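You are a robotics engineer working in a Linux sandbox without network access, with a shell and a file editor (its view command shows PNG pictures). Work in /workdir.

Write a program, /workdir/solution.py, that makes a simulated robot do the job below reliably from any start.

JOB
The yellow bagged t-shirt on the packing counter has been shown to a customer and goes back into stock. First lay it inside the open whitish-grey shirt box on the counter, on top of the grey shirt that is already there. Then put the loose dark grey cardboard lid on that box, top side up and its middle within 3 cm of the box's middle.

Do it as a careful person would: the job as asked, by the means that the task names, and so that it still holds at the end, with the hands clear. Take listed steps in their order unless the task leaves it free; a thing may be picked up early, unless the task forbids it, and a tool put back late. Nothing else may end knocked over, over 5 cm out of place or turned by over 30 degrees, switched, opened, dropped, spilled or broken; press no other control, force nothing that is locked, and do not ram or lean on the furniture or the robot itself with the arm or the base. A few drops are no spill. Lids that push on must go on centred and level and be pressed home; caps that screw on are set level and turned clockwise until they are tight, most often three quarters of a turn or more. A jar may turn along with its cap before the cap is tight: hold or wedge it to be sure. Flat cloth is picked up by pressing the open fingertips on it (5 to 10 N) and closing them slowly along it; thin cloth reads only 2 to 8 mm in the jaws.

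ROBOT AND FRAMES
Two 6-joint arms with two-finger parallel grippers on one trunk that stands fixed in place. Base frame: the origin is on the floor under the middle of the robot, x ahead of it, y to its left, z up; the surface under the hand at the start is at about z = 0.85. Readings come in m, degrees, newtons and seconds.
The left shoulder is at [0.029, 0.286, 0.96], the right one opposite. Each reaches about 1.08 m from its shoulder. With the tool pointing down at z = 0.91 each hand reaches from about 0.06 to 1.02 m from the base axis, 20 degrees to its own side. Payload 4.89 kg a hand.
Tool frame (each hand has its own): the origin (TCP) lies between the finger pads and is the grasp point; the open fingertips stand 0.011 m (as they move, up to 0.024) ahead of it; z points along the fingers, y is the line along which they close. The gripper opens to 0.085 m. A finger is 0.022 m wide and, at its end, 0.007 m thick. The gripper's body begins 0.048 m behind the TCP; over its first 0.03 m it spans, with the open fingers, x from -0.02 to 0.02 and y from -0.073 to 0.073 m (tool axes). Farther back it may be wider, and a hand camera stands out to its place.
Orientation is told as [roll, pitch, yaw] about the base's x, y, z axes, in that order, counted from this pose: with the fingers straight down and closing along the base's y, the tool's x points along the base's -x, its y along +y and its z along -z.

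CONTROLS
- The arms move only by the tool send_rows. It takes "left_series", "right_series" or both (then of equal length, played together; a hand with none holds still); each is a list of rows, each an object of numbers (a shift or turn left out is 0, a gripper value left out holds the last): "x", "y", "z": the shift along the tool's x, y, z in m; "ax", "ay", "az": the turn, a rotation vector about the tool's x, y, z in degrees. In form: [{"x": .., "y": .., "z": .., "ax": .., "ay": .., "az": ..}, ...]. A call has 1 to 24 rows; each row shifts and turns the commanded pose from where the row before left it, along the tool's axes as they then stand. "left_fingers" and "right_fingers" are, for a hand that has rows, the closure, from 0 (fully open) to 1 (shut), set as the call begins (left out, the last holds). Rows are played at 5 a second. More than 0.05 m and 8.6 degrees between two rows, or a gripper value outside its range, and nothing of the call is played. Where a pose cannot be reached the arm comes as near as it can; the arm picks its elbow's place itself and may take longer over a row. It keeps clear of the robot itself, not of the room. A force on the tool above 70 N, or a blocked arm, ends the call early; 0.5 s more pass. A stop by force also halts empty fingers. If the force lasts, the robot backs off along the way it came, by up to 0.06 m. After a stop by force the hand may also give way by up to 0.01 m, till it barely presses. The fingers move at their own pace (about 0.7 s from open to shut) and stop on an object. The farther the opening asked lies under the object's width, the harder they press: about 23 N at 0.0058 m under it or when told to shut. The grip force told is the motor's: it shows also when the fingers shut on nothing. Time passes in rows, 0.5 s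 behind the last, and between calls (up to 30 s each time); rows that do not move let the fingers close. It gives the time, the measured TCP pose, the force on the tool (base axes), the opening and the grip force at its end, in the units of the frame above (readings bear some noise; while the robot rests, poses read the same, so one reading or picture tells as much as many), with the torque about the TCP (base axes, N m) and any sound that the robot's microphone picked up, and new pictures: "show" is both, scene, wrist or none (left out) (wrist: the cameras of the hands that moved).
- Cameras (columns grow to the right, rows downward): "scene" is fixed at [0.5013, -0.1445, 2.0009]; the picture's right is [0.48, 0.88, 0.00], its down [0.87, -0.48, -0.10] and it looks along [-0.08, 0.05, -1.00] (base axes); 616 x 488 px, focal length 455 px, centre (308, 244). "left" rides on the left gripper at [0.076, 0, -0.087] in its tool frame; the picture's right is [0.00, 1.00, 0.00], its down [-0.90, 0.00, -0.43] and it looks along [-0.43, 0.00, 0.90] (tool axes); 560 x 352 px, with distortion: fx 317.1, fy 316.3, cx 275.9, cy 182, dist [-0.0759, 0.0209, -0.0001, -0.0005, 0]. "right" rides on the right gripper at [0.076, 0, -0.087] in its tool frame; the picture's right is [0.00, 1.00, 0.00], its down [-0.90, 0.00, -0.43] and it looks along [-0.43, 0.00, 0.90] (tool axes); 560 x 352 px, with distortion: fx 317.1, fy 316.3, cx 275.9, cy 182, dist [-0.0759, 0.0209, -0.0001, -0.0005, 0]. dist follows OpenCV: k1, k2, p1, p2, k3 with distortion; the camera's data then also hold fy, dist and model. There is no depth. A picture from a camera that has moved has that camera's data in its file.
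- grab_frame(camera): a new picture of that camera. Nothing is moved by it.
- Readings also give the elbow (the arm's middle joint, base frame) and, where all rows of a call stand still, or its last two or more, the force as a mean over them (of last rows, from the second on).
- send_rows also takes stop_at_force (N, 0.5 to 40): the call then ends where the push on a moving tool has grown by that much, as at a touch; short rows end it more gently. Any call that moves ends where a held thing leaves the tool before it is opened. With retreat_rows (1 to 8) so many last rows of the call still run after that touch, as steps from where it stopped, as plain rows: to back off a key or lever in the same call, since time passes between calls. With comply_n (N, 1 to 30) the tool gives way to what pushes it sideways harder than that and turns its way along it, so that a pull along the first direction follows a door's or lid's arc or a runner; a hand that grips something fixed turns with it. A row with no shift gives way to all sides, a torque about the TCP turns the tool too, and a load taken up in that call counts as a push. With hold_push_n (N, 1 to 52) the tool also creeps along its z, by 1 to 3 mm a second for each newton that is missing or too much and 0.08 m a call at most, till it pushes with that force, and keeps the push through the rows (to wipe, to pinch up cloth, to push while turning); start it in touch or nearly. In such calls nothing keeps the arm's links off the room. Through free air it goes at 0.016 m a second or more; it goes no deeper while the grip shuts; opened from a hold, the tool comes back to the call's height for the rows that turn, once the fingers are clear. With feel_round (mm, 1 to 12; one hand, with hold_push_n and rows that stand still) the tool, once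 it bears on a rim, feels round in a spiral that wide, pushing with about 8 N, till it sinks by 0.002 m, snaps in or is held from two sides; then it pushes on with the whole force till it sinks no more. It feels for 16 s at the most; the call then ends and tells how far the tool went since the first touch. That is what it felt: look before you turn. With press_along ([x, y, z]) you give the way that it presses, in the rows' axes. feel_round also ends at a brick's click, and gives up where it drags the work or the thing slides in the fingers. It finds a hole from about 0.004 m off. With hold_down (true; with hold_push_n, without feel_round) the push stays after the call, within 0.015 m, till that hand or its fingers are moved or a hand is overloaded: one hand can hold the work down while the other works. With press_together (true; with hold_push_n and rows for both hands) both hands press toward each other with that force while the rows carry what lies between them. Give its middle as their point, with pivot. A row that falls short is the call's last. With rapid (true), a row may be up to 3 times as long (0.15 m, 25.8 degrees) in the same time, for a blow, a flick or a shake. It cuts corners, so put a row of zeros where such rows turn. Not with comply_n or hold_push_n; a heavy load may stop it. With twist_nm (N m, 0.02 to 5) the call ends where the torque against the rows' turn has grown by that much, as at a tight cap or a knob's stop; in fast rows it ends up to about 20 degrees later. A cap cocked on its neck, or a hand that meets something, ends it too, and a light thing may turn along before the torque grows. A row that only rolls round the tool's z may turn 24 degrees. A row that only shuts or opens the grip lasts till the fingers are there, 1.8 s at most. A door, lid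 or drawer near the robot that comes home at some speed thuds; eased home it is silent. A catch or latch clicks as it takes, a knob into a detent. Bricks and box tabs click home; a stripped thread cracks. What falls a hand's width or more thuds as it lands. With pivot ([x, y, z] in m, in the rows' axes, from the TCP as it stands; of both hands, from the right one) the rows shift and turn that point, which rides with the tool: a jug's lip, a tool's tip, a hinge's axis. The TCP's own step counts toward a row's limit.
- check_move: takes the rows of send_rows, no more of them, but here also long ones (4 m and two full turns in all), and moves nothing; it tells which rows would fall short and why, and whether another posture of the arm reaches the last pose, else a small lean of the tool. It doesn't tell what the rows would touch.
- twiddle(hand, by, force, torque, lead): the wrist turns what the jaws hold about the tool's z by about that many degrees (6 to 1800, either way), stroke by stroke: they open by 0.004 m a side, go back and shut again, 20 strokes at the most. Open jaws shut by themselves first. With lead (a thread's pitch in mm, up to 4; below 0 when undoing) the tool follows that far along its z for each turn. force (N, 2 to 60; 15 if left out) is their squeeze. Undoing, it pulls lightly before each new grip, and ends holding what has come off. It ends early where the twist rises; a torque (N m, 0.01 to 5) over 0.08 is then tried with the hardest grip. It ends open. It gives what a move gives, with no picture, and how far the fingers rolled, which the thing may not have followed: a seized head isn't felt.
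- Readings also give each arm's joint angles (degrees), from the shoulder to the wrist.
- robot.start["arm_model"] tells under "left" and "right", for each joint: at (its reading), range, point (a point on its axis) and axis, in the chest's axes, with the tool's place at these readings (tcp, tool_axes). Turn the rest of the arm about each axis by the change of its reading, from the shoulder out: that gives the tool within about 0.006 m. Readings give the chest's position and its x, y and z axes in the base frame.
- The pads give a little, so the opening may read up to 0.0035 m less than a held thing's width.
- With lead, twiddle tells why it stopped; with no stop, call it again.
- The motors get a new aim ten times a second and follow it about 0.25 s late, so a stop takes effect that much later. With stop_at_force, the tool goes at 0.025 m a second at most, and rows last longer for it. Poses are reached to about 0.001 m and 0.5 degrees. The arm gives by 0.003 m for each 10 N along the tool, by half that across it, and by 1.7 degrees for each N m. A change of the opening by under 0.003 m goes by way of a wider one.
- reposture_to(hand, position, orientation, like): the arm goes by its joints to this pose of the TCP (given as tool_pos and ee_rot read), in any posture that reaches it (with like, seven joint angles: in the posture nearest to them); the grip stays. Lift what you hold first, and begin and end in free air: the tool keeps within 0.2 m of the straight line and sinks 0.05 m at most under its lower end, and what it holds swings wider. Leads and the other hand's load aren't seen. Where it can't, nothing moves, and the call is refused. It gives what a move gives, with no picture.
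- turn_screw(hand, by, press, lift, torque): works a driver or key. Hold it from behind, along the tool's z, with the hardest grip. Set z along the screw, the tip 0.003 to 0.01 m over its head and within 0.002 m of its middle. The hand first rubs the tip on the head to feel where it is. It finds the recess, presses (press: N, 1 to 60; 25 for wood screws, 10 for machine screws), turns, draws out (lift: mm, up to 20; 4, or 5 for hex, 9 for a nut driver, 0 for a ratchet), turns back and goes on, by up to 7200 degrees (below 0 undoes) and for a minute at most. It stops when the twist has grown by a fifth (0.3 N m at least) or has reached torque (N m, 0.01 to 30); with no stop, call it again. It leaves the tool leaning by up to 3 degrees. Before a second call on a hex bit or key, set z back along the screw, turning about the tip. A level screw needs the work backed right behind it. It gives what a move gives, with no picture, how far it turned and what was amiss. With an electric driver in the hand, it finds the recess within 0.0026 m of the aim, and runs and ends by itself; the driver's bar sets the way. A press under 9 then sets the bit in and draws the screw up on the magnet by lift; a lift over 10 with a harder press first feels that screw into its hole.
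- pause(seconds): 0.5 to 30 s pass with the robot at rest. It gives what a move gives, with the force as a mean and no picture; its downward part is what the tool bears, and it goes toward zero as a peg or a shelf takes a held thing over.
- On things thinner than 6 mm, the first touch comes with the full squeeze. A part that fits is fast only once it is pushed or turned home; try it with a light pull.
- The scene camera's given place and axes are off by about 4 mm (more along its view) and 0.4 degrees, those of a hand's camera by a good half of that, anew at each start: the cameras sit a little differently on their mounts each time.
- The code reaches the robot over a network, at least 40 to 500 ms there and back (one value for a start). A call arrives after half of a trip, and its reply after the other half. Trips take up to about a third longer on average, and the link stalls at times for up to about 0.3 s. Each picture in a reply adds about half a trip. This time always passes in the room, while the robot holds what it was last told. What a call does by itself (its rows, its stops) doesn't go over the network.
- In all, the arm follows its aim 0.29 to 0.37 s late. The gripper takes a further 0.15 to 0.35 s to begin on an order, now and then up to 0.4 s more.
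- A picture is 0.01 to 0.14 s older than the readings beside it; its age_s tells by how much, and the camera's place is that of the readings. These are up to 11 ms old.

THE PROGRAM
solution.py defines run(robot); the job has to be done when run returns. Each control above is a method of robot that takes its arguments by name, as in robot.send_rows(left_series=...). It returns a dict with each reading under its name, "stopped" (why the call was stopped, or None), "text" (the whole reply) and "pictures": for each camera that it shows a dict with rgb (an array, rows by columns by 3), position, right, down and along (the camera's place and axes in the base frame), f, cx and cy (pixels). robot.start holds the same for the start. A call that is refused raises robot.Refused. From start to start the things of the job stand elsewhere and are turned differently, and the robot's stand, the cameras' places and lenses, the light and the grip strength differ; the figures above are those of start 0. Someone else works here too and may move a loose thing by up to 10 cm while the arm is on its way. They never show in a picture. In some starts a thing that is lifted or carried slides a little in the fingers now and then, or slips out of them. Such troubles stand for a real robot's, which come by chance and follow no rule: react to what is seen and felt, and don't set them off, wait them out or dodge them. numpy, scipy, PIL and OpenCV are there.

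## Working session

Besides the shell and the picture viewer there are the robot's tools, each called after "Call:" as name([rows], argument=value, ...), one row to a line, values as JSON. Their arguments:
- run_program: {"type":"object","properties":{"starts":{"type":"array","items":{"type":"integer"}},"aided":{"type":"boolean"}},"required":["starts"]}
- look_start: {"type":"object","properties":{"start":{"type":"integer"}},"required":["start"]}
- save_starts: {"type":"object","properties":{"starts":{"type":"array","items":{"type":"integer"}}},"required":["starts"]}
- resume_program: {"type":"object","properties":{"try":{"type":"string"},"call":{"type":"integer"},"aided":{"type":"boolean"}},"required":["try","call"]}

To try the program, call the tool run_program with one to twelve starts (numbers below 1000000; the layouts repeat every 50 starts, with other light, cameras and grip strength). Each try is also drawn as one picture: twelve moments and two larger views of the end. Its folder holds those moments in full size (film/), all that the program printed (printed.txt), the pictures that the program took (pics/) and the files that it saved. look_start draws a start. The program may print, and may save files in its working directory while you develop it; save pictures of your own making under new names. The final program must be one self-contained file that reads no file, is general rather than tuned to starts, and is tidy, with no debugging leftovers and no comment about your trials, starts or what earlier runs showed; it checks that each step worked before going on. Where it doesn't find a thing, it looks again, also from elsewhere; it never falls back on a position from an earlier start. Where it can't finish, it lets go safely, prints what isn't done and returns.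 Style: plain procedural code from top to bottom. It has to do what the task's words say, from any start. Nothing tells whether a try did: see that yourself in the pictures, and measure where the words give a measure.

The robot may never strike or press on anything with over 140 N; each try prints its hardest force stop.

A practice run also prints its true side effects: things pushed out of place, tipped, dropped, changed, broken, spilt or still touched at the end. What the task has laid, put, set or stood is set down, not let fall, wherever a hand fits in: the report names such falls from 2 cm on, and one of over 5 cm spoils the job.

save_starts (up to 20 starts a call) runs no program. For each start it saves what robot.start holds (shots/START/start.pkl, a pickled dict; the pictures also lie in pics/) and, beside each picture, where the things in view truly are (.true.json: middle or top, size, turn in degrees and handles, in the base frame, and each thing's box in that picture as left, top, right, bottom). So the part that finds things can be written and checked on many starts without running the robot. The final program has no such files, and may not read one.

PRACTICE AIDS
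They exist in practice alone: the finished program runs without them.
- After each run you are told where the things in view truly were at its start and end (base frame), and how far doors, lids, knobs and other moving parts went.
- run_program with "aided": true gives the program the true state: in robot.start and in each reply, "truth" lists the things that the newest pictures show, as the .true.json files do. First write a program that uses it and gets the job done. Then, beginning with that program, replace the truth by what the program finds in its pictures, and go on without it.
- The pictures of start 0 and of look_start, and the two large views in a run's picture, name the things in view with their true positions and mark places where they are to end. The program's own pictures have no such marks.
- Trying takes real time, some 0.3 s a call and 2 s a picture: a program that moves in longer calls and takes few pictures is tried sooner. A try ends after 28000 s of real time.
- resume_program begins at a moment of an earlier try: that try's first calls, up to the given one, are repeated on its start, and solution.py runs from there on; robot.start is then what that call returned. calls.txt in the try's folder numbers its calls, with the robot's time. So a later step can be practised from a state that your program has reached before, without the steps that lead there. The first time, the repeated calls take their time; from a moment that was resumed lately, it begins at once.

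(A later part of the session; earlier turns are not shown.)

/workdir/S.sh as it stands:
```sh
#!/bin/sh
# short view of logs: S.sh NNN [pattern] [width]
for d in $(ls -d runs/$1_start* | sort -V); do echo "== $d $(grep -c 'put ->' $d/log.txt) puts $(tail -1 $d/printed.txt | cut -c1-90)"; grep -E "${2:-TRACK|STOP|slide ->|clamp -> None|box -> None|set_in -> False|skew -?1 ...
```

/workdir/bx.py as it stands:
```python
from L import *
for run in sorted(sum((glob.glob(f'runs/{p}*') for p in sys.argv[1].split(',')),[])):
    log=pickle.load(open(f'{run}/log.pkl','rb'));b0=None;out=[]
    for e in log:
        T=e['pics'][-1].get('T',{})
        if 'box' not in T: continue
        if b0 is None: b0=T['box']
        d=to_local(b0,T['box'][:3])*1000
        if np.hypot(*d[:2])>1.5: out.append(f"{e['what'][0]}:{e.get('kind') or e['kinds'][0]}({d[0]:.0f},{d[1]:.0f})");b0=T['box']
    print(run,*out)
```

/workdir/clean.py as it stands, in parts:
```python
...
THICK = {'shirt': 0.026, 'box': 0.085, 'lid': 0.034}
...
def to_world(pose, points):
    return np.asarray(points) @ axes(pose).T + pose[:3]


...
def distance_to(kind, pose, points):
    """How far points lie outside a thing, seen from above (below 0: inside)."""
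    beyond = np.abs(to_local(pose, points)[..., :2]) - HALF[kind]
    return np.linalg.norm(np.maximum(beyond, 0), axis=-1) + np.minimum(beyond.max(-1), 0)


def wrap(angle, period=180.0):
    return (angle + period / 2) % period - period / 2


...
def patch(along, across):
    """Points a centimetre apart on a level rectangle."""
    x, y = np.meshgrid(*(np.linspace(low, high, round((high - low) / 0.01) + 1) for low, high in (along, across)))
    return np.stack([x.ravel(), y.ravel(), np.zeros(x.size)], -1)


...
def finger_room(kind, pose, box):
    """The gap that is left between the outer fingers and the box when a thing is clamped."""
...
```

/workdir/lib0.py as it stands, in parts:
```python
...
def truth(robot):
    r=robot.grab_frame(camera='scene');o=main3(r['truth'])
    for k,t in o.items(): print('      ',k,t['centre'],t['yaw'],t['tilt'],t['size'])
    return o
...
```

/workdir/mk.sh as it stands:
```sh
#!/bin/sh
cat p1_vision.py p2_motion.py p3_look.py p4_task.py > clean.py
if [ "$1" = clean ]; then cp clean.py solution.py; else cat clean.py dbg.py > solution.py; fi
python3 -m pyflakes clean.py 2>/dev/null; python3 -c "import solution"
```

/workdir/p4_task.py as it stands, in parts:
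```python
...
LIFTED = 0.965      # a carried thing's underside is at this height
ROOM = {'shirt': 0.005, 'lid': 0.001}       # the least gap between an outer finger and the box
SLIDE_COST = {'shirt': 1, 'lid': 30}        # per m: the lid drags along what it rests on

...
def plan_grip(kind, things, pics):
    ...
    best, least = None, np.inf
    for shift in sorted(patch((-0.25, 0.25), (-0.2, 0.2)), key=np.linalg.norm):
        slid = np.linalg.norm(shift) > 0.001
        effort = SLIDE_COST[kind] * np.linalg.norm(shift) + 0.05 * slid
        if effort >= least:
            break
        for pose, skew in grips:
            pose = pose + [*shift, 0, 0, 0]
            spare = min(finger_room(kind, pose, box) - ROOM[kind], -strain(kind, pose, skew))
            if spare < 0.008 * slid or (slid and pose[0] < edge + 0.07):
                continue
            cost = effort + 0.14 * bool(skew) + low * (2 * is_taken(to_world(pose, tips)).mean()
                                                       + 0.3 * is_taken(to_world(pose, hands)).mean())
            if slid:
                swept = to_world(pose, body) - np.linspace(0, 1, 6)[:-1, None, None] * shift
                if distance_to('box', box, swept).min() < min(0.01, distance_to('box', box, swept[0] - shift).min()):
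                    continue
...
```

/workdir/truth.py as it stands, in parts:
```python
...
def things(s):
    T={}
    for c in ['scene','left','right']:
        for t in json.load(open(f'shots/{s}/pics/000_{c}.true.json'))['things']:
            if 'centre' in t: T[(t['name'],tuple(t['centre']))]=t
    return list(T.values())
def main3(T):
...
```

Call:
run_program(starts=[100,132,150,182,82,50,89,78,71,57], aided=true)

```text
start 100: the program ran to its end; ended at 461 s after 191 calls; force stops 0; side effects: none; picture: runs/027_start100/film.png
truly, at the start (base frame, m): bagged t-shirt middle [0.451, 0.286, 0.863], turned 89.0 degrees; dark-lidded Brindleshaw shirt box top [0.442, -0.024, 0.853], turned -2.0 degrees; dark-lidded Brindleshaw shirt box lid middle [0.53, -0.37, 0.908], turned 90.0 degrees; dark-lidded Brindleshaw shirt box middle [0.442, -0.024, 0.892], turned -2.0 degrees; black-marked Brivenn t-shirt carton middle [0.53, -0.37, 0.886], turned 90.0 degrees; cash box key middle [0.706, -0.509, 0.886], turned to 0.0 degrees (shut 0.0, open 90.0); lid middle [0.85, 0.15, 1.06], turned -90.0 degrees; cash box lid middle [0.791, -0.51, 0.913], turned to -0.0 degrees (shut 0.0, open 105.0); ink pad middle [0.81, -0.215, 0.858], turned -90.0 degrees; bagged t-shirt middle [0.442, -0.024, 0.867], turned -2.0 degrees; cash box middle [0.79, -0.51, 0.88], turned 90.0 degrees; water bottle middle [0.85, 0.15, 0.956], turned -90.0 degrees
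truly, at the end (base frame, m): dark-lidded Brindleshaw shirt box lid middle [0.442, -0.021, 0.92], turned 177.0 degrees; dark-lidded Brindleshaw shirt box middle [0.441, -0.023, 0.892], turned -2.0 degrees; handkerchief middle [0.529, 0.632, 0.863]; tabletop ironing board middle [0.53, 0.63, 0.856], turned 90.0 degrees
truly, parts that move: cash box key turns from 0 (shut) to 90 (open) degrees: 0 at the start, 0 to 0 on the way, 0 at the end; cash box lid turns from 0 (shut) to 105 (open) degrees: -0 at the start, -0 to -0 on the way, -0 at the end; top packing counter drawer slides from 0 (shut) to 488 (open) mm: 0 at the start, 0 to 0 on the way, 0 at the end
Done: the shirt is in the box and the lid is on.

start 132: the program ran to its end; ended at 363 s after 158 calls; force stops 0; side effects: none; picture: runs/027_start132/film.png
truly, at the start (base frame, m): bagged t-shirt middle [0.647, 0.19, 0.863], turned 91.0 degrees; dark-lidded Brindleshaw shirt box top [0.618, -0.119, 0.853], turned 90.0 degrees; dark-lidded Brindleshaw shirt box lid middle [0.58, -0.37, 0.908], turned 90.0 degrees; dark-lidded Brindleshaw shirt box middle [0.618, -0.119, 0.892], turned 90.0 degrees; bagged t-shirt middle [0.618, -0.119, 0.867], turned 90.0 degrees; cash box key middle [0.756, -0.509, 0.886], turned to 0.0 degrees (shut 0.0, open 90.0); cash box lid middle [0.841, -0.51, 0.913], turned to -0.0 degrees (shut 0.0, open 105.0); lid middle [0.9, 0.15, 1.06], turned -90.0 degrees
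truly, at the end (base frame, m): dark-lidded Brindleshaw shirt box lid middle [0.619, -0.119, 0.92], turned 89.0 degrees; dark-lidded Brindleshaw shirt box middle [0.618, -0.119, 0.892], turned 90.0 degrees
truly, parts that move: cash box key turns from 0 (shut) to 90 (open) degrees: 0 at the start, 0 to 0 on the way, 0 at the end; cash box lid turns from 0 (shut) to 105 (open) degrees: -0 at the start, -0 to -0 on the way, -0 at the end; top packing counter drawer slides from 0 (shut) to 488 (open) mm: 0 at the start, 0 to 0 on the way, 0 at the end
Done: the shirt is in the box and the lid is on.

start 150: the program ran to its end; ended at 428 s after 168 calls; force stops 0; side effects: none; picture: runs/027_start150/film.png
truly, at the start (base frame, m): bagged t-shirt middle [0.451, 0.286, 0.863], turned 89.0 degrees; dark-lidded Brindleshaw shirt box top [0.442, -0.024, 0.853], turned -2.0 degrees; dark-lidded Brindleshaw shirt box lid middle [0.53, -0.37, 0.908], turned 90.0 degrees; dark-lidded Brindleshaw shirt box middle [0.442, -0.024, 0.892], turned -2.0 degrees; black-marked Brivenn t-shirt carton middle [0.53, -0.37, 0.886], turned 90.0 degrees; lid middle [0.85, 0.15, 1.06], turned -90.0 degrees; bagged t-shirt middle [0.442, -0.024, 0.867], turned -2.0 degrees; water bottle middle [0.85, 0.15, 0.956], turned -90.0 degrees; ink pad middle [0.81, -0.215, 0.858], turned -90.0 degrees; tumbler middle [0.85, 0.27, 0.896], turned -90.0 degrees
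truly, at the end (base frame, m): dark-lidded Brindleshaw shirt box lid middle [0.447, -0.024, 0.92], turned 177.0 degrees; dark-lidded Brindleshaw shirt box middle [0.447, -0.024, 0.892], turned -2.0 degrees; handkerchief middle [0.529, 0.632, 0.863]; tabletop ironing board middle [0.53, 0.63, 0.856], turned 90.0 degrees
truly, parts that move: cash box key turns from 0 (shut) to 90 (open) degrees: 0 at the start, 0 to 0 on the way, 0 at the end; cash box lid turns from 0 (shut) to 105 (open) degrees: -0 at the start, -0 to -0 on the way, -0 at the end; top packing counter drawer slides from 0 (shut) to 488 (open) mm: 0 at the start, 0 to 0 on the way, 0 at the end
Done: the shirt is in the box and the lid is on.

start 182: the program ran to its end; ended at 279 s after 128 calls; force stops 0; side effects: none; picture: runs/027_start182/film.png
truly, at the start (base frame, m): bagged t-shirt middle [0.647, 0.19, 0.863], turned 91.0 degrees; dark-lidded Brindleshaw shirt box top [0.618, -0.119, 0.853], turned 90.0 degrees; dark-lidded Brindleshaw shirt box lid middle [0.58, -0.37, 0.908], turned 90.0 degrees; dark-lidded Brindleshaw shirt box middle [0.618, -0.119, 0.892], turned 90.0 degrees; black-marked Brivenn t-shirt carton middle [0.58, -0.37, 0.886], turned 90.0 degrees; bagged t-shirt middle [0.618, -0.119, 0.867], turned 90.0 degrees
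truly, at the end (base frame, m): dark-lidded Brindleshaw shirt box lid middle [0.617, -0.118, 0.92], turned 90.0 degrees; dark-lidded Brindleshaw shirt box middle [0.618, -0.118, 0.892], turned 90.0 degrees
truly, parts that move: cash box key turns from 0 (shut) to 90 (open) degrees: 0 at the start, 0 to 0 on the way, 0 at the end; cash box lid turns from 0 (shut) to 105 (open) degrees: -0 at the start, -0 to -0 on the way, -0 at the end; top packing counter drawer slides from 0 (shut) to 488 (open) mm: 0 at the start, 0 to 0 on the way, 0 at the end
Done: the shirt is in the box and the lid is on.

start 82: the program ran to its end; ended at 469 s after 197 calls; force stops 0; side effects: none; picture: runs/027_start82/film.png
truly, at the start (base frame, m): bagged t-shirt middle [0.647, 0.19, 0.863], turned 91.0 degrees; dark-lidded Brindleshaw shirt box top [0.618, -0.119, 0.853], turned 90.0 degrees; dark-lidded Brindleshaw shirt box lid middle [0.58, -0.37, 0.908], turned 90.0 degrees; dark-lidded Brindleshaw shirt box middle [0.618, -0.119, 0.892], turned 90.0 degrees; black-marked Brivenn t-shirt carton middle [0.58, -0.37, 0.886], turned 90.0 degrees; cash box key middle [0.756, -0.509, 0.886], turned to 0.0 degrees (shut 0.0, open 90.0); cash box lid middle [0.841, -0.51, 0.913], turned to -0.0 degrees (shut 0.0, open 105.0); cash box middle [0.84, -0.51, 0.88], turned 90.0 degrees; bagged t-shirt middle [0.618, -0.119, 0.867], turned 90.0 degrees; ink pad middle [0.913, -0.27, 0.858], turned -90.0 degrees
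truly, at the end (base frame, m): dark-lidded Brindleshaw shirt box lid middle [0.618, -0.116, 0.92], turned 89.0 degrees; dark-lidded Brindleshaw shirt box middle [0.618, -0.116, 0.892], turned 90.0 degrees
truly, parts that move: cash box key turns from 0 (shut) to 90 (open) degrees: 0 at the start, 0 to 0 on the way, 0 at the end; cash box lid turns from 0 (shut) to 105 (open) degrees: -0 at the start, -0 to -0 on the way, -0 at the end; top packing counter drawer slides from 0 (shut) to 488 (open) mm: 0 at the start, 0 to 0 on the way, 0 at the end
Done: the shirt is in the box and the lid is on.

start 50: the program ran to its end; ended at 490 s after 195 calls; force stops 0; side effects: none; picture: runs/027_start50/film.png
truly, at the start (base frame, m): bagged t-shirt middle [0.451, 0.286, 0.863], turned 89.0 degrees; dark-lidded Brindleshaw shirt box top [0.442, -0.024, 0.853], turned -2.0 degrees; dark-lidded Brindleshaw shirt box lid middle [0.53, -0.37, 0.908], turned 90.0 degrees; dark-lidded Brindleshaw shirt box middle [0.442, -0.024, 0.892], turned -2.0 degrees; black-marked Brivenn t-shirt carton middle [0.53, -0.37, 0.886], turned 90.0 degrees; bagged t-shirt middle [0.442, -0.024, 0.867], turned -2.0 degrees; water bottle middle [0.85, 0.15, 0.956], turned -90.0 degrees; tumbler middle [0.85, 0.27, 0.896], turned -90.0 degrees; cash box key middle [0.706, -0.509, 0.886], turned to 0.0 degrees (shut 0.0, open 90.0); ink pad middle [0.81, -0.215, 0.858], turned -90.0 degrees
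truly, at the end (base frame, m): dark-lidded Brindleshaw shirt box lid middle [0.443, -0.023, 0.92], turned 178.0 degrees; dark-lidded Brindleshaw shirt box middle [0.443, -0.024, 0.892], turned -2.0 degrees; handkerchief middle [0.529, 0.632, 0.863]; tabletop ironing board middle [0.53, 0.63, 0.856], turned 90.0 degrees
truly, parts that move: cash box key turns from 0 (shut) to 90 (open) degrees: 0 at the start, 0 to 0 on the way, 0 at the end; cash box lid turns from 0 (shut) to 105 (open) degrees: -0 at the start, -0 to -0 on the way, -0 at the end; top packing counter drawer slides from 0 (shut) to 488 (open) mm: 0 at the start, 0 to 0 on the way, 0 at the end; iron heat dial turns from 0 (shut) to 270 (open) degrees: 0 at the start, 0 to 0 on the way, 0 at the end
Done: the shirt is in the box and the lid is on.

start 89: the program ran to its end; ended at 402 s after 171 calls; force stops 0; side effects: none; picture: runs/027_start89/film.png
truly, at the start (base frame, m): bagged t-shirt middle [0.674, 0.363, 0.863], turned 92.0 degrees; dark-lidded Brindleshaw shirt box top [0.53, 0.012, 0.853], turned 23.0 degrees; dark-lidded Brindleshaw shirt box lid middle [0.58, -0.32, 0.908], turned 90.0 degrees; dark-lidded Brindleshaw shirt box middle [0.53, 0.012, 0.892], turned 23.0 degrees; black-marked Brivenn t-shirt carton middle [0.58, -0.32, 0.886], turned 90.0 degrees; ink pad middle [0.86, -0.164, 0.858], turned -90.0 degrees; bagged t-shirt middle [0.53, 0.012, 0.867], turned 23.0 degrees; cash box key middle [0.756, -0.459, 0.886], turned to 0.0 degrees (shut 0.0, open 90.0); cash box lid middle [0.841, -0.46, 0.913], turned to -0.0 degrees (shut 0.0, open 105.0); cash box middle [0.84, -0.46, 0.88], turned 90.0 degrees; tape dispenser middle [0.91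, -0.02, 0.886], turned -90.0 degrees
truly, at the end (base frame, m): dark-lidded Brindleshaw shirt box lid middle [0.531, 0.011, 0.92], turned 24.0 degrees; dark-lidded Brindleshaw shirt box middle [0.531, 0.012, 0.892], turned 24.0 degrees
truly, parts that move: cash box key turns from 0 (shut) to 90 (open) degrees: 0 at the start, 0 to 0 on the way, 0 at the end; cash box lid turns from 0 (shut) to 105 (open) degrees: -0 at the start, -0 to -0 on the way, -0 at the end; top packing counter drawer slides from 0 (shut) to 488 (open) mm: 0 at the start, 0 to 0 on the way, 0 at the end
Done: the shirt is in the box and the lid is on.

start 78: the program ran to its end; ended at 365 s after 154 calls; force stops 0; side effects: none; picture: runs/027_start78/film.png
truly, at the start (base frame, m): bagged t-shirt middle [0.674, 0.366, 0.863], turned -91.0 degrees; dark-lidded Brindleshaw shirt box top [0.568, -0.051, 0.853], turned 89.0 degrees; dark-lidded Brindleshaw shirt box lid middle [0.63, -0.32, 0.908], turned 90.0 degrees; dark-lidded Brindleshaw shirt box middle [0.568, -0.051, 0.892], turned 89.0 degrees; black-marked Brivenn t-shirt carton middle [0.63, -0.32, 0.886], turned 90.0 degrees; bagged t-shirt middle [0.568, -0.051, 0.867], turned 89.0 degrees; lid middle [0.95, 0.2, 1.06], turned -90.0 degrees
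truly, at the end (base frame, m): dark-lidded Brindleshaw shirt box lid middle [0.567, -0.051, 0.92], turned 89.0 degrees; dark-lidded Brindleshaw shirt box middle [0.568, -0.051, 0.892], turned 89.0 degrees
truly, parts that move: cash box key turns from 0 (shut) to 90 (open) degrees: 0 at the start, 0 to 0 on the way, 0 at the end; cash box lid turns from 0 (shut) to 105 (open) degrees: -0 at the start, -0 to -0 on the way, -0 at the end; top packing counter drawer slides from 0 (shut) to 488 (open) mm: 0 at the start, 0 to 0 on the way, 0 at the end
Done: the shirt is in the box and the lid is on.

start 71: the program ran to its end; ended at 347 s after 156 calls; force stops 0; side effects: none; picture: runs/027_start71/film.png
truly, at the start (base frame, m): bagged t-shirt middle [0.733, 0.275, 0.863], turned 105.0 degrees; dark-lidded Brindleshaw shirt box top [0.607, -0.051, 0.853], turned -83.0 degrees; dark-lidded Brindleshaw shirt box lid middle [0.63, -0.32, 0.908], turned 90.0 degrees; dark-lidded Brindleshaw shirt box middle [0.607, -0.051, 0.892], turned -83.0 degrees; black-marked Brivenn t-shirt carton middle [0.63, -0.32, 0.886], turned 90.0 degrees; bagged t-shirt middle [0.607, -0.051, 0.867], turned -83.0 degrees
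truly, at the end (base frame, m): dark-lidded Brindleshaw shirt box lid middle [0.608, -0.051, 0.92], turned 97.0 degrees; dark-lidded Brindleshaw shirt box middle [0.607, -0.051, 0.892], turned -83.0 degrees
truly, parts that move: cash box lid turns from 0 (shut) to 105 (open) degrees: -0 at the start, -0 to -0 on the way, -0 at the end; cash box key turns from 0 (shut) to 90 (open) degrees: 0 at the start, 0 to 0 on the way, 0 at the end; top packing counter drawer slides from 0 (shut) to 488 (open) mm: 0 at the start, 0 to 0 on the way, 0 at the end
Done: the shirt is in the box and the lid is on.

start 57: the program ran to its end; ended at 293 s after 136 calls; force stops 0; side effects: none; picture: runs/027_start57/film.png
truly, at the start (base frame, m): bagged t-shirt middle [0.613, 0.308, 0.863], turned -175.0 degrees; dark-lidded Brindleshaw shirt box top [0.468, -0.052, 0.853], turned 90.0 degrees; dark-lidded Brindleshaw shirt box lid middle [0.53, -0.32, 0.908], turned 90.0 degrees; dark-lidded Brindleshaw shirt box middle [0.468, -0.052, 0.892], turned 90.0 degrees; ink pad middle [0.739, -0.22, 0.858], turned -90.0 degrees; cash box key middle [0.706, -0.459, 0.886], turned to 0.0 degrees (shut 0.0, open 90.0); cash box lid middle [0.791, -0.46, 0.913], turned to -0.0 degrees (shut 0.0, open 105.0); bagged t-shirt middle [0.468, -0.052, 0.867], turned 90.0 degrees; cash box middle [0.79, -0.46, 0.88], turned 90.0 degrees; water bottle middle [0.85, 0.2, 0.956], turned -90.0 degrees; tape dispenser middle [0.86, -0.02, 0.886], turned -90.0 degrees; tumbler middle [0.85, 0.32, 0.896], turned -90.0 degrees
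truly, at the end (base frame, m): dark-lidded Brindleshaw shirt box lid middle [0.469, -0.052, 0.92], turned 90.0 degrees; dark-lidded Brindleshaw shirt box middle [0.468, -0.052, 0.892], turned 90.0 degrees; shop scale tare button middle [0.506, -0.86, 0.914], slid to -0.0 (shut 0.0, open 0.002); handkerchief middle [0.529, 0.682, 0.863]; tabletop ironing board middle [0.53, 0.68, 0.856], turned 90.0 degrees
truly, parts that move: cash box key turns from 0 (shut) to 90 (open) degrees: 0 at the start, 0 to 0 on the way, 0 at the end; cash box lid turns from 0 (shut) to 105 (open) degrees: -0 at the start, -0 to -0 on the way, -0 at the end; top packing counter drawer slides from 0 (shut) to 488 (open) mm: 0 at the start, 0 to 0 on the way, 0 at the end; shop scale tare button slides from 0 (shut) to 2 (open) mm: -0 at the start, -0 to -0 on the way, -0 at the end
Done: the shirt is in the box and the lid is on.
```

```bash
cd /workdir; ./S.sh 027; python3 bx.py 027
```

```text
== runs/027_start50 4 puts Done: the shirt is in the box and the lid is on.
  98.8 TRACK shirt MOVED
  98.8 slide -> None F -0.2 3.1 half 0.5077
 189.2 slide -> None F -2.5 8.1 half 0.5209
 432.9 TRACK lid shifted lid[-0.3 -0.1 -0.0 | 0.2 -0.0 -0.2 tilt0][0. 0. 0.]
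== runs/027_start57 2 puts Done: the shirt is in the box and the lid is on.
  50.0 plan_grip -> 0.6139 0.3082 0.8764 -0.0 0.0 -84.8 skew -12.0 F 0.2 0.5 half 0.5352
== runs/027_start71 3 puts Done: the shirt is in the box and the lid is on.
  85.0 slide -> None F -0.8 8.8 half 0.5213
== runs/027_start78 3 puts Done: the shirt is in the box and the lid is on.
  84.8 slide -> None F 0.2 8.8 half 0.5489
== runs/027_start82 4 puts Done: the shirt is in the box and the lid is on.
  88.1 clamp -> None F 0.1 0.5 half 0.0969
 320.2 clamp -> None F -0.0 -0.3 half 0.1216
== runs/027_start89 3 puts Done: the shirt is in the box and the lid is on.
 103.6 slide -> None F -0.2 7.0 half 0.5454
 345.4 TRACK lid shifted lid[-1.0 -0.1 -0.6 | -0.4 0.0 -0.4 tilt1][0. 0. 0.]
== runs/027_start100 4 puts Done: the shirt is in the box and the lid is on.
  93.7 TRACK shirt MOVED
  93.7 slide -> None F 0.1 1.5 half 0.5084
 179.9 slide -> None F -2.6 8.1 half 0.5195
== runs/027_start132 3 puts Done: the shirt is in the box and the lid is on.
 218.9 slide -> None F -3.4 8.3 half 0.5364
== runs/027_start150 3 puts Done: the shirt is in the box and the lid is on.
 100.3 slide -> None F -1.8 7.6 half 0.5175
 217.3 TRACK box shifted box[-0.1 -1.2 0.9 | 0.0 0.0 -1.3 tilt0][0. 0. 0.]
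== runs/027_start182 2 puts Done: the shirt is in the box and the lid is on.
 230.2 TRACK lid shifted lid[-0.6 -0.0 3.3 | 0.4 -0.1 -1.0 tilt0][0. 0. 0.]
runs/027_start100
runs/027_start132
runs/027_start150 s:lid(0,-4)
runs/027_start182
runs/027_start50
runs/027_start57
runs/027_start71
runs/027_start78
runs/027_start82 t:lid(0,2)
runs/027_start89
```

View /workdir/runs/027_start100/film.png

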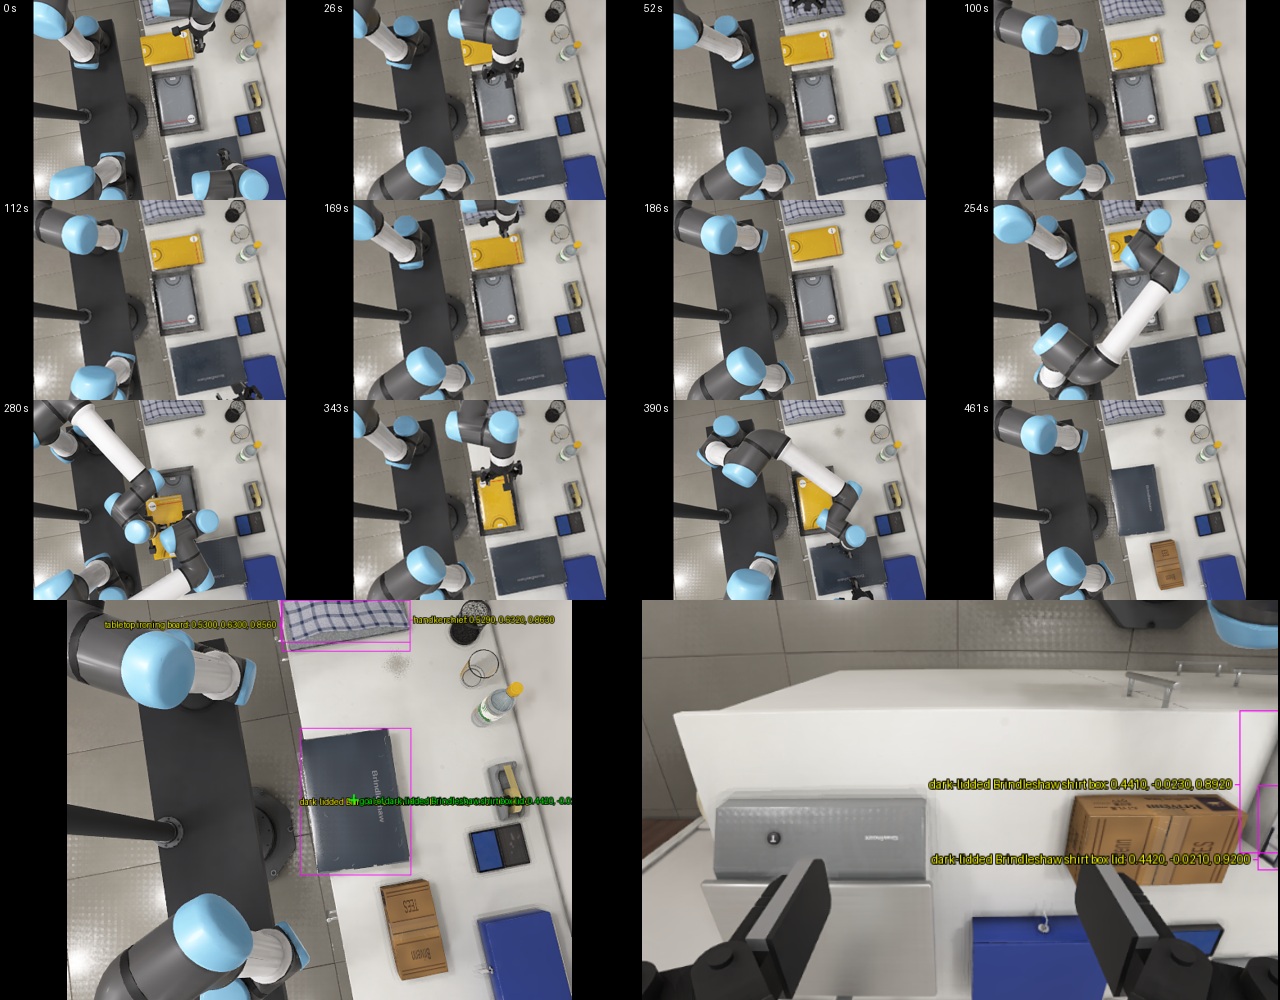

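```bash
cd /workdir && grep -v "^ *[0-9.]* *\. " runs/027_start82/log.txt | grep -v "search\|  fit" | cut -c1-220; echo; grep -n -B8 "clamp -> None" runs/027_start82/log.txt | cut -c1-260
```

```text
  51.9 SURVEY 7 lid[0.1 1.9 2.5 | 0.1 -0.0 0.1 tilt0] box[-0.3 1.8 1.0 | -0.0 -0.0 -0.2 tilt0] shirt[1.0 -2.2 -0.7 | 0.0 -0.0 -0.0 tilt0]
  51.9 plan_grip -> 0.6481 0.1878 0.8753 0.0 -0.0 1.0 skew 0 F -0.4 0.6 half 0.4865
  88.1 STOP stopped in row 3 (left hand): the force on the tool changed  {'left': '0.6471 0.2587 0.9015 -11.8 -0.1 0.8', 'right': '0.6495 0.1164 0.8999 12.0 0.0 0.9'} []
  88.1 clamp -> None F 0.1 0.5 half 0.0969
  88.1 put -> None F 0.1 0.5 half 0.0969
 142.6 SURVEY 7 lid[-0.0 1.8 2.3 | 0.1 -0.0 0.2 tilt0] box[-0.2 1.8 1.2 | 0.0 -0.0 -0.2 tilt0] shirt[1.3 -2.4 -1.4 | 0.0 0.0 0.3 tilt0]
 142.6 in_place -> False F -0.1 0.4 half 0.5286
 142.6 plan_grip -> 0.6613 0.2726 0.8746 0.0 0.0 1.3 skew 0 F -0.1 0.4 half 0.5286
 170.0 STOP stopped in row 3 (left hand): the force on the tool changed  {'left': '0.6585 0.3430 0.8876 -12.0 0.1 1.3', 'right': '0.6635 0.2024 0.8879 11.7 0.1 1.6'} []
 174.9 track shirt[1.3 -2.4 -0.1 | 0.0 0.0 0.3 tilt0]
 182.6 clamp -> -0.0012 -0.0000 0.0072 0.0 0.0 -0.3 F 17.1 0.6 half 0.0877
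 195.4 track shirt[-0.2 -0.3 -0.5 | 0.0 0.2 -0.3 tilt0]
 195.4 track box[-0.2 1.8 1.2 | 0.0 -0.0 -0.2 tilt0]
 195.4 look_at_box ->  F 12.2 -2.4 half 0.0877
 226.2 lower -> 0.9135002524202724 F 14.9 -0.8 half 0.0876
 226.2 set_in -> True F 14.9 -0.8 half 0.0876
 230.8 let_go -> None F 0.6 -0.8 half 0.0993
 230.8 put -> None F 0.6 -0.8 half 0.0993
 281.3 SURVEY 7 lid[0.2 2.0 2.5 | 0.1 -0.0 0.1 tilt0] box[-0.3 1.5 1.0 | 0.0 0.0 -0.2 tilt0] shirt[-0.2 1.8 5.8 | 0.0 0.0 -0.3 tilt0]
 281.3 in_place -> True F -0.2 -0.6 half 0.4285
 281.3 plan_grip -> 0.5802 -0.3680 0.9275 0.1 -0.0 0.1 skew 0 F -0.2 -0.6 half 0.4285
 306.1 STOP stopped in row 3 (left hand): the force on the tool changed  {'left': '0.5802 -0.2727 0.9457 -12.0 0.2 0.2', 'right': '0.5800 -0.4620 0.9441 12.2 -0.3 0.0'} []
 310.1 track lid[0.2 2.0 7.5 | 0.1 -0.0 0.1 tilt0]
 320.2 let_go -> None F -0.0 -0.3 half 0.1216
 320.2 clamp -> None F -0.0 -0.3 half 0.1216
 320.2 put -> None F -0.0 -0.3 half 0.1216
 342.5 SURVEY 3 lid[0.0 1.9 2.0 | 0.0 0.0 0.3 tilt0]
 342.5 in_place -> False F 0.5 -0.7 half 0.5432
 375.7 SURVEY 5 lid[-0.0 1.8 2.6 | 0.0 -0.0 0.1 tilt0] box[-0.1 2.0 0.9 | -0.0 0.0 -0.3 tilt0]
 375.7 plan_grip -> 0.5800 -0.3672 0.9276 0.0 -0.0 0.1 skew 0 F 0.1 0.2 half 0.4289
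 392.2 STOP stopped in row 3 (left hand): the force on the tool changed  {'left': '0.5821 -0.2724 0.9370 -11.8 -0.1 0.3', 'right': '0.5798 -0.4660 0.9389 12.2 -0.2 0.2'} []
 397.2 track lid[-0.0 1.8 0.4 | 0.0 -0.0 0.1 tilt0]
 403.2 clamp -> -0.0007 -0.0000 0.0074 0.0 -0.0 0.5 F 16.2 1.0 half 0.1169
 412.7 track lid[-0.9 -0.3 -0.5 | -0.3 0.1 0.1 tilt1]
 412.7 track box[-0.1 1.0 0.9 | -0.0 0.0 -0.3 tilt0]
 412.7 look_at_box ->  F 13.9 -0.7 half 0.1172
 438.8 lower -> 0.936516238395771 F 16.5 7.9 half 0.1169
 438.8 set_in -> True F 16.5 7.9 half 0.1169
 444.4 let_go -> None F 0.4 0.8 half 0.1286
 444.4 put -> None F 0.4 0.8 half 0.1286
 462.7 SURVEY 3 lid[-0.7 2.1 1.3 | 0.0 -0.0 0.2 tilt0]
 462.7 in_place -> True F 0.3 -0.3 half 0.4270

5-  33.9   search 0.6 shirt[-3.0 -1.9 9.0 | 0.0 0.0 -1.0 tilt0] 0.83
6-  51.9   fit lid[0.1 1.6 1.8 | 0.1 -0.0 0.2 tilt0][30 30 30 30] box[-0.2 1.0 0.5 | -0.0 -0.0 -0.3 tilt0][28 30 30 30] shirt[0.9 -1.5 -3.2 | 2.6 -0.2 -0.0 tilt0][30 30 30 30]
7-  51.9   fit lid[0.1 1.9 2.5 | 0.1 -0.0 0.1 tilt0][30 29 30 30] box[-0.3 1.8 1.0 | -0.0 -0.0 -0.2 tilt0][30 30 30 30] shirt[1.0 -2.2 -0.7 | 0.0 -0.0 -0.0 tilt0][30 30 30 30]
8-  51.9 SURVEY 7 lid[0.1 1.9 2.5 | 0.1 -0.0 0.1 tilt0] box[-0.3 1.8 1.0 | -0.0 -0.0 -0.2 tilt0] shirt[1.0 -2.2 -0.7 | 0.0 -0.0 -0.0 tilt0]
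9-  51.9 plan_grip -> 0.6481 0.1878 0.8753 0.0 -0.0 1.0 skew 0 F -0.4 0.6 half 0.4865
10-  83.5     . 0.6486 0.1872 0.9631 0.2 -0.1 1.8 F -0.2 -0.6 half 0.0955 dz 0.6 lean 11.9 12.0 [-1.1 -1.4  0.6] [1.9 0.1 0.1]
11-  88.1     . 0.6483 0.1877 0.8762 0.5 -0.1 0.9 F 0.1 0.5 half 0.0969 dz 1.7 lean 11.8 12.0 [0. 0. 0.] [0. 0. 0.]
12-  88.1 STOP stopped in row 3 (left hand): the force on the tool changed  {'left': '0.6471 0.2587 0.9015 -11.8 -0.1 0.8', 'right': '0.6495 0.1164 0.8999 12.0 0.0 0.9'} []
13:  88.1 clamp -> None F 0.1 0.5 half 0.0969
--
109- 310.1   search 0.11 lid[3.2 5.0 7.5 | 0.0 0.0 0.1 tilt0] 0.73
110- 310.1   fit lid[-0.6 3.8 7.0 | 0.1 -0.0 0.2 tilt0][28 29 21 30]
111- 313.3     . 0.5800 -0.3682 0.9250 0.0 -0.2 0.4 F 0.3 2.0 half 0.1177 dz 0.0 lean 11.6 12.1 [-1.5 -0.2  0.4] [-0.7 -1.9  0.4]
112- 315.0     . 0.5799 -0.3685 0.9254 -0.0 0.0 0.2 F 0.8 3.9 half 0.1140 dz -0.0 lean 11.6 12.0 [-1.3 -0.3  0.8] [-0.9 -2.4  0.8]
113- 316.4     . 0.5801 -0.3685 0.9255 -0.1 0.0 0.3 F 1.5 4.3 half 0.1099 dz -0.3 lean 11.4 12.1 [-1.3 -0.4  0.6] [-0.6 -2.4  1. ]
114- 317.6     . 0.5800 -0.3688 0.9254 0.0 -0.1 0.3 F 0.2 3.6 half 0.1104 dz 0.2 lean 11.6 12.2 [-1.4 -1.3  0.9] [-0.7 -2.1  0.8]
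115- 320.2     . 0.5808 -0.3690 0.9739 0.0 0.0 -0.1 F -0.0 -0.3 half 0.1216 dz 0.1 lean 11.6 12.3 [ 0.3 -0.6  0.4] [-0.6 -3.1  0.4]
116- 320.2 let_go -> None F -0.0 -0.3 half 0.1216
117: 320.2 clamp -> None F -0.0 -0.3 half 0.1216
```

```bash
cd /workdir && for s in 132 182; do echo == $s; grep -E "plan_grip|SURVEY|slide|clamp ->|lower" runs/027_start$s/log.txt | cut -c1-200; done
```

```text
== 132
  51.1 SURVEY 7 lid[-0.3 0.7 1.8 | 0.1 -0.0 0.4 tilt0] box[0.2 -0.1 1.9 | -0.0 -0.0 -0.2 tilt0] shirt[0.9 -1.2 -0.9 | 0.0 -0.0 0.0 tilt0]
  51.1 plan_grip -> 0.6479 0.1888 0.8751 0.0 -0.0 1.0 skew 0 F 0.5 -0.7 half 0.4860
  94.9 clamp -> -0.0016 0.0000 0.0090 -0.0 -0.0 0.4 F 14.9 -1.4 half 0.0877
 135.7 lower -> 0.9142012612367669 F 16.0 -1.9 half 0.0875
 191.9 SURVEY 7 lid[-0.2 0.6 1.8 | 0.1 -0.0 0.3 tilt0] box[0.2 0.6 1.9 | -0.1 0.1 -0.2 tilt0] shirt[0.2 -0.0 5.0 | 0.0 0.0 0.4 tilt0]
 191.9 plan_grip -> 0.5798 -0.3794 0.9268 0.1 -0.0 0.3 skew 0 F 0.0 0.2 half 0.4294
 218.9 slide -> None F -3.4 8.3 half 0.5364
 238.9 SURVEY 3 lid[0.2 0.7 0.6 | 0.0 -0.0 0.8 tilt0]
 274.4 SURVEY 5 lid[0.1 0.2 0.4 | 0.0 -0.0 0.6 tilt0] box[0.1 0.8 1.7 | -0.0 0.0 -0.2 tilt0]
 274.4 plan_grip -> 0.5811 -0.3758 0.9254 0.0 -0.0 0.6 skew 0 F 0.0 -0.7 half 0.4322
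 301.7 clamp -> -0.0003 -0.0000 0.0072 0.0 0.0 0.2 F 12.5 -0.7 half 0.1171
 332.8 lower -> 0.936967410061622 F 14.0 2.2 half 0.1173
 357.3 SURVEY 3 lid[-0.9 0.2 1.3 | -0.0 0.0 0.6 tilt0]
== 182
  49.6 SURVEY 7 lid[-0.8 1.4 2.1 | 0.1 -0.0 0.3 tilt0] box[-0.9 0.9 0.4 | 0.0 0.0 -0.3 tilt0] shirt[1.1 -0.7 0.0 | 0.0 -0.0 0.1 tilt0]
  49.6 plan_grip -> 0.6482 0.1894 0.8760 0.0 -0.0 1.1 skew 0 F 0.1 -0.9 half 0.4877
  94.3 clamp -> -0.0004 0.0000 0.0078 0.0 -0.0 -0.2 F 16.4 0.5 half 0.0876
 132.5 lower -> 0.9135162146741796 F 12.7 -0.9 half 0.0877
 185.5 SURVEY 7 lid[-0.4 1.3 2.7 | 0.1 -0.0 0.3 tilt0] box[-0.9 0.5 0.3 | -0.1 0.1 -0.2 tilt0] shirt[0.1 0.6 7.6 | 0.0 0.0 0.1 tilt0]
 185.5 plan_grip -> 0.5796 -0.3687 0.9277 0.1 -0.0 0.3 skew 0 F 0.1 -0.9 half 0.4310
 219.8 clamp -> -0.0002 0.0000 0.0068 0.0 -0.0 0.5 F 15.5 -1.6 half 0.1170
 249.8 lower -> 0.9407916204778389 F 14.3 5.5 half 0.1171
 272.5 SURVEY 3 lid[-0.3 0.1 1.8 | -0.0 -0.0 0.5 tilt0]
```

```bash
cd /workdir && cat > hi.py <<'E'
import glob,re,sys,numpy as np
out={'shirt':[],'lid':[]}
for d in sorted(glob.glob('runs/02[01267]*')+glob.glob('runs/02[89]*')+glob.glob('runs/03*')):
    try: L=open(d+'/log.txt').read().split('\n')
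    except: continue
    sv={};stop=False
    for i,l in enumerate(L):
        if ' SURVEY' in l:
            for k,z in re.findall(r'(shirt|lid)\[\S+ \S+ (\S+) \|',l): sv[k]=float(z)
            first=True
        m=re.match(r'\s*\S+ track (shirt|lid)\[\S+ \S+ (\S+) \|',l)
        if m and first:
            first=False
            if abs(float(m[2])-sv[m[1]])>0.01: out[m[1]].append((float(m[2])-sv[m[1]],float(m[2]),d[5:]))
for k,v in out.items():
    v.sort();print(k,len(v));print(' higher',np.round([a for a,_,_ in v],1));print(' true err',np.sort(np.round([a for _,a,_ in v],1)));print(v[:2],v[-3:])
E
python3 hi.py
```

```text
shirt 57
 higher [-1.2 -0.8 -0.7 -0.6 -0.6 -0.5 -0.3 -0.3 -0.3 -0.3 -0.2 -0.2 -0.1 -0.1
 -0.1 -0.1 -0.1  0.1  0.2  0.3  0.3  0.3  0.4  0.4  0.4  0.4  0.4  0.4
  0.5  0.5  0.5  0.5  0.5  0.5  0.5  0.6  0.6  0.7  0.7  0.7  0.7  0.7
  0.8  0.8  0.9  0.9  0.9  1.   1.   1.1  1.1  1.2  1.3  1.9  2.1  2.6
  8.6]
 true err [-0.6 -0.5 -0.5 -0.5 -0.5 -0.4 -0.4 -0.4 -0.3 -0.3 -0.3 -0.3 -0.3 -0.3
 -0.3 -0.3 -0.2 -0.2 -0.2 -0.2 -0.2 -0.2 -0.2 -0.1 -0.1 -0.1 -0.1 -0.1
 -0.1 -0.1 -0.1 -0.1 -0.   0.  -0.  -0.  -0.  -0.  -0.  -0.  -0.   0.
 -0.  -0.  -0.  -0.   0.1  0.1  0.1  0.1  0.2  0.3  0.4  0.4  0.5  0.6
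  0.7]
[(-1.2, -0.3, '020_start67'), (-0.8, -0.5, '020_start64')] [(2.1, -0.3, '021_start23'), (2.6, 0.2, '020_start71'), (8.6, -0.5, '020_start70')]
lid 58
 higher [-3.4 -3.2 -3.  -3.  -3.  -2.9 -2.7 -2.4 -2.2 -2.2 -1.8 -1.8 -1.7 -1.5
 -1.4 -1.4 -1.4 -1.3 -1.3 -1.3 -1.3 -1.3 -1.3 -1.3 -1.2 -1.1 -1.1 -1.
 -1.  -1.  -0.9 -0.9 -0.7 -0.7 -0.6 -0.6 -0.6 -0.5 -0.5 -0.5 -0.5 -0.4
 -0.4 -0.3 -0.2 -0.1 -0.1 -0.1  0.2  0.2  0.4  0.7  0.8  1.   1.1  1.2
  4.7  5. ]
 true err [-0.6 -0.5 -0.5 -0.5 -0.4 -0.4 -0.4 -0.4 -0.3 -0.3 -0.3 -0.3 -0.3 -0.3
 -0.3 -0.3 -0.2 -0.2 -0.2 -0.2 -0.2 -0.2 -0.2 -0.2 -0.1 -0.1 -0.1  0.
  0.  -0.  -0.   0.   0.  -0.  -0.   0.   0.   0.1  0.1  0.1  0.1  0.1
  0.1  0.2  0.2  0.2  0.2  0.3  0.3  0.3  0.3  0.4  0.4  0.4  0.6  0.8
  3.9  7.5]
[(-3.4, -0.0, '022_start38'), (-3.1999999999999997, 0.1, '022_start78')] [(1.1999999999999997, 3.9, '027_start182'), (4.699999999999999, 0.6, '027_start50'), (5.0, 7.5, '027_start82')]
```

```bash
cd /workdir && cat L.py | head -40; cat truth.py | head -30; ls shots | tr '\n' ' '
```

```text
import pickle,glob,sys,time,os
import clean as V
from clean import *
def load(run):
    log=pickle.load(open(f'{run}/log.pkl','rb'))
    for e in log:
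        for p in e['pics']: p['rgb']=cv2.imdecode(p['rgb'],cv2.IMREAD_COLOR)
    return log
def err(p,t):
    if p is None: return 'None'
    d=to_local(t,p[:3])*1000
    return f'[{d[0]:5.1f}{d[1]:5.1f}{d[2]:5.1f} |{p[3]:5.1f}{p[4]:5.1f}{wrap(p[5]-t[5]):5.1f}]'
def rectified(kind,pose,pic,res=0.001,m=0.04,edges=None):
    L,W,lift=OUTLINE[kind]
    U=np.arange(-W-m,W+m,res);Vv=np.arange(-L-m,L+m,res)
    P=np.stack([*np.meshgrid(Vv,U),np.full((len(U),len(Vv)),lift)],-1)
    rgb,seen=sample(pic,to_world(pose,P))
    im=(rgb*seen[...,None]).astype(np.uint8).copy()
    k=int(round(m/res))
    for r_ in (k,im.shape[0]-k): im[r_,::10]=(255,0,0)
    for r_ in (k,im.shape[1]-k): im[::10,r_]=(255,0,0)
    if edges is not None:
        place,frame=camera(pic);eye,rays=to_local(pose,place),edges['rays']@frame.T@axes(pose)
        hits=eye+rays*((lift-eye[2])/rays[:,2:])
        for h in hits: cv2.circle(im,(int(round((h[0]+L+m)/res)),int(round((h[1]+W+m)/res))),1,(0,255,0),-1)
    return im
def sheet(ims,cols,out='/tmp/m.png',sc=1):
    H=max(i.shape[0] for i in ims);W=max(i.shape[1] for i in ims)
    S=np.zeros((H*((len(ims)+cols-1)//cols),W*cols,3),np.uint8)
    for k,i in enumerate(ims): S[k//cols*H:k//cols*H+i.shape[0],k%cols*W:k%cols*W+i.shape[1]]=i
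    cv2.imwrite(out,cv2.resize(S[...,::-1],None,fx=sc,fy=sc,interpolation=cv2.INTER_AREA))
import json,pickle,glob,os,numpy as np
def things(s):
    T={}
    for c in ['scene','left','right']:
        for t in json.load(open(f'shots/{s}/pics/000_{c}.true.json'))['things']:
            if 'centre' in t: T[(t['name'],tuple(t['centre']))]=t
    return list(T.values())
def main3(T):
    o={}
    for t in T:
        n=t['name']
        if 'centre' not in t: continue
        if n=='bagged t-shirt' and t['size'][0]<0.19: o['shirt']=t
        elif n=='bagged t-shirt': o['grey']=t
        elif n.endswith('box lid') and 'shirt' in n: o['lid']=t
        elif n.endswith('shirt box'): o['box']=t
    return o
def corners(t):
    a=np.radians(t['yaw']);u=np.array([np.cos(a),np.sin(a)]);v=np.array([-u[1],u[0]])
    c=np.array(t['centre'][:2]);w,l=t['size'][:2]
    return np.array([c+i*w/2*u+j*l/2*v for i,j in[(1,1),(1,-1),(-1,-1),(-1,1)]])
0 1 10 11 12 13 14 15 16 17 18 19 2 20 21 22 23 24 25 26 27 28 29 3 30 31 32 33 34 35 36 37 38 39 4 5 6 7 8 9 
```

```bash
cd /workdir && cat > rooms.py <<'E'
from clean import *
import truth
def tp(k,t): return np.array([*t['centre'][:2],t['centre'][2]+THICK[k]/2,0,0,wrap(t['yaw']-90)])
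R=[]
for s in range(40):
    o=truth.main3(truth.things(s))
    if not all(k in o for k in('lid','box','shirt')): print(s,'missing',[k for k in('lid','box','shirt') if k not in o]);continue
    T={k:tp(k,o[k]) for k in('lid','box','shirt')}
    R.append((round(finger_room('lid',T['lid'],T['box'])*1000,1),s,round(distance_to('box',T['box'],to_world(T['lid'],patch((-.175,.175),(-.118,.118)))).min()*1000),round(finger_room('shirt',T['shirt'],T['box'])*1000)))
print(sorted(R))
E
python3 rooms.py
```

```text
[(np.float64(2.0), 32, 21, 58), (np.float64(18.5), 28, 36, 168), (np.float64(18.8), 21, 19, 56), (np.float64(19.0), 7, 38, 211), (np.float64(20.2), 39, 14, 84), (np.float64(31.0), 12, 50, 92), (np.float64(32.0), 26, 50, 113), (np.float64(36.0), 8, 54, 15), (np.float64(36.3), 0, 55, 2), (np.float64(37.7), 6, 54, 58), (np.float64(39.8), 15, 43, 117), (np.float64(41.9), 10, 39, 186), (np.float64(42.9), 16, 22, 20), (np.float64(60.2), 37, 52, 49), (np.float64(65.4), 34, 65, 48), (np.float64(68.8), 30, 72, 47), (np.float64(70.3), 2, 80, 154), (np.float64(71.0), 5, 90, -23), (np.float64(71.0), 17, 90, 80), (np.float64(71.0), 20, 90, 69), (np.float64(71.0), 35, 90, 32), (np.float64(71.4), 29, 86, 119), (np.float64(73.8), 31, 88, 32), (np.float64(74.7), 33, 93, 68), (np.float64(76.3), 19, 89, 35), (np.float64(80.6), 9, 81, 77), (np.float64(82.9), 24, 84, 65), (np.float64(90.4), 36, 93, 175), (np.float64(93.6), 22, 109, 81), (np.float64(93.9), 18, 90, 42), (np.float64(100.6), 13, 108, 70), (np.float64(102.3), 1, 87, 3), (np.float64(103.2), 25, 119, -12), (np.float64(106.8), 11, 107, 49), (np.float64(107.1), 4, 99, 14), (np.float64(113.1), 38, 93, 49), (np.float64(120.9), 23, 120, 24), (np.float64(128.3), 27, 114, 38), (np.float64(129.9), 14, 135, 44), (np.float64(134.8), 3, 114,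 -15)]
```

```bash
cd /workdir && python3 - <<'E'
s=open('p4_task.py').read()
s=s.replace("ROOM = {'shirt': 0.005, 'lid': 0.001}       # the least gap between an outer finger and the box\nSLIDE_COST = {'shirt': 1, 'lid': 30}        # per m: the lid drags along what it rests on",
"ROOM = 0.005        # the least gap for an outer finger next to the box\nSLIDE_COST = {'shirt': 1, 'lid': 30}        # per m: the lid drags along what it rests on")
s=s.replace("ROOM[kind]","ROOM")
open('p4_task.py','w').write(s)
E
grep -n "ROOM" p4_task.py; ./mk.sh
```

```text
12:ROOM = 0.005        # the least gap for an outer finger next to the box
107:            spare = min(finger_room(kind, pose, box) - ROOM, -strain(kind, pose, skew))
```

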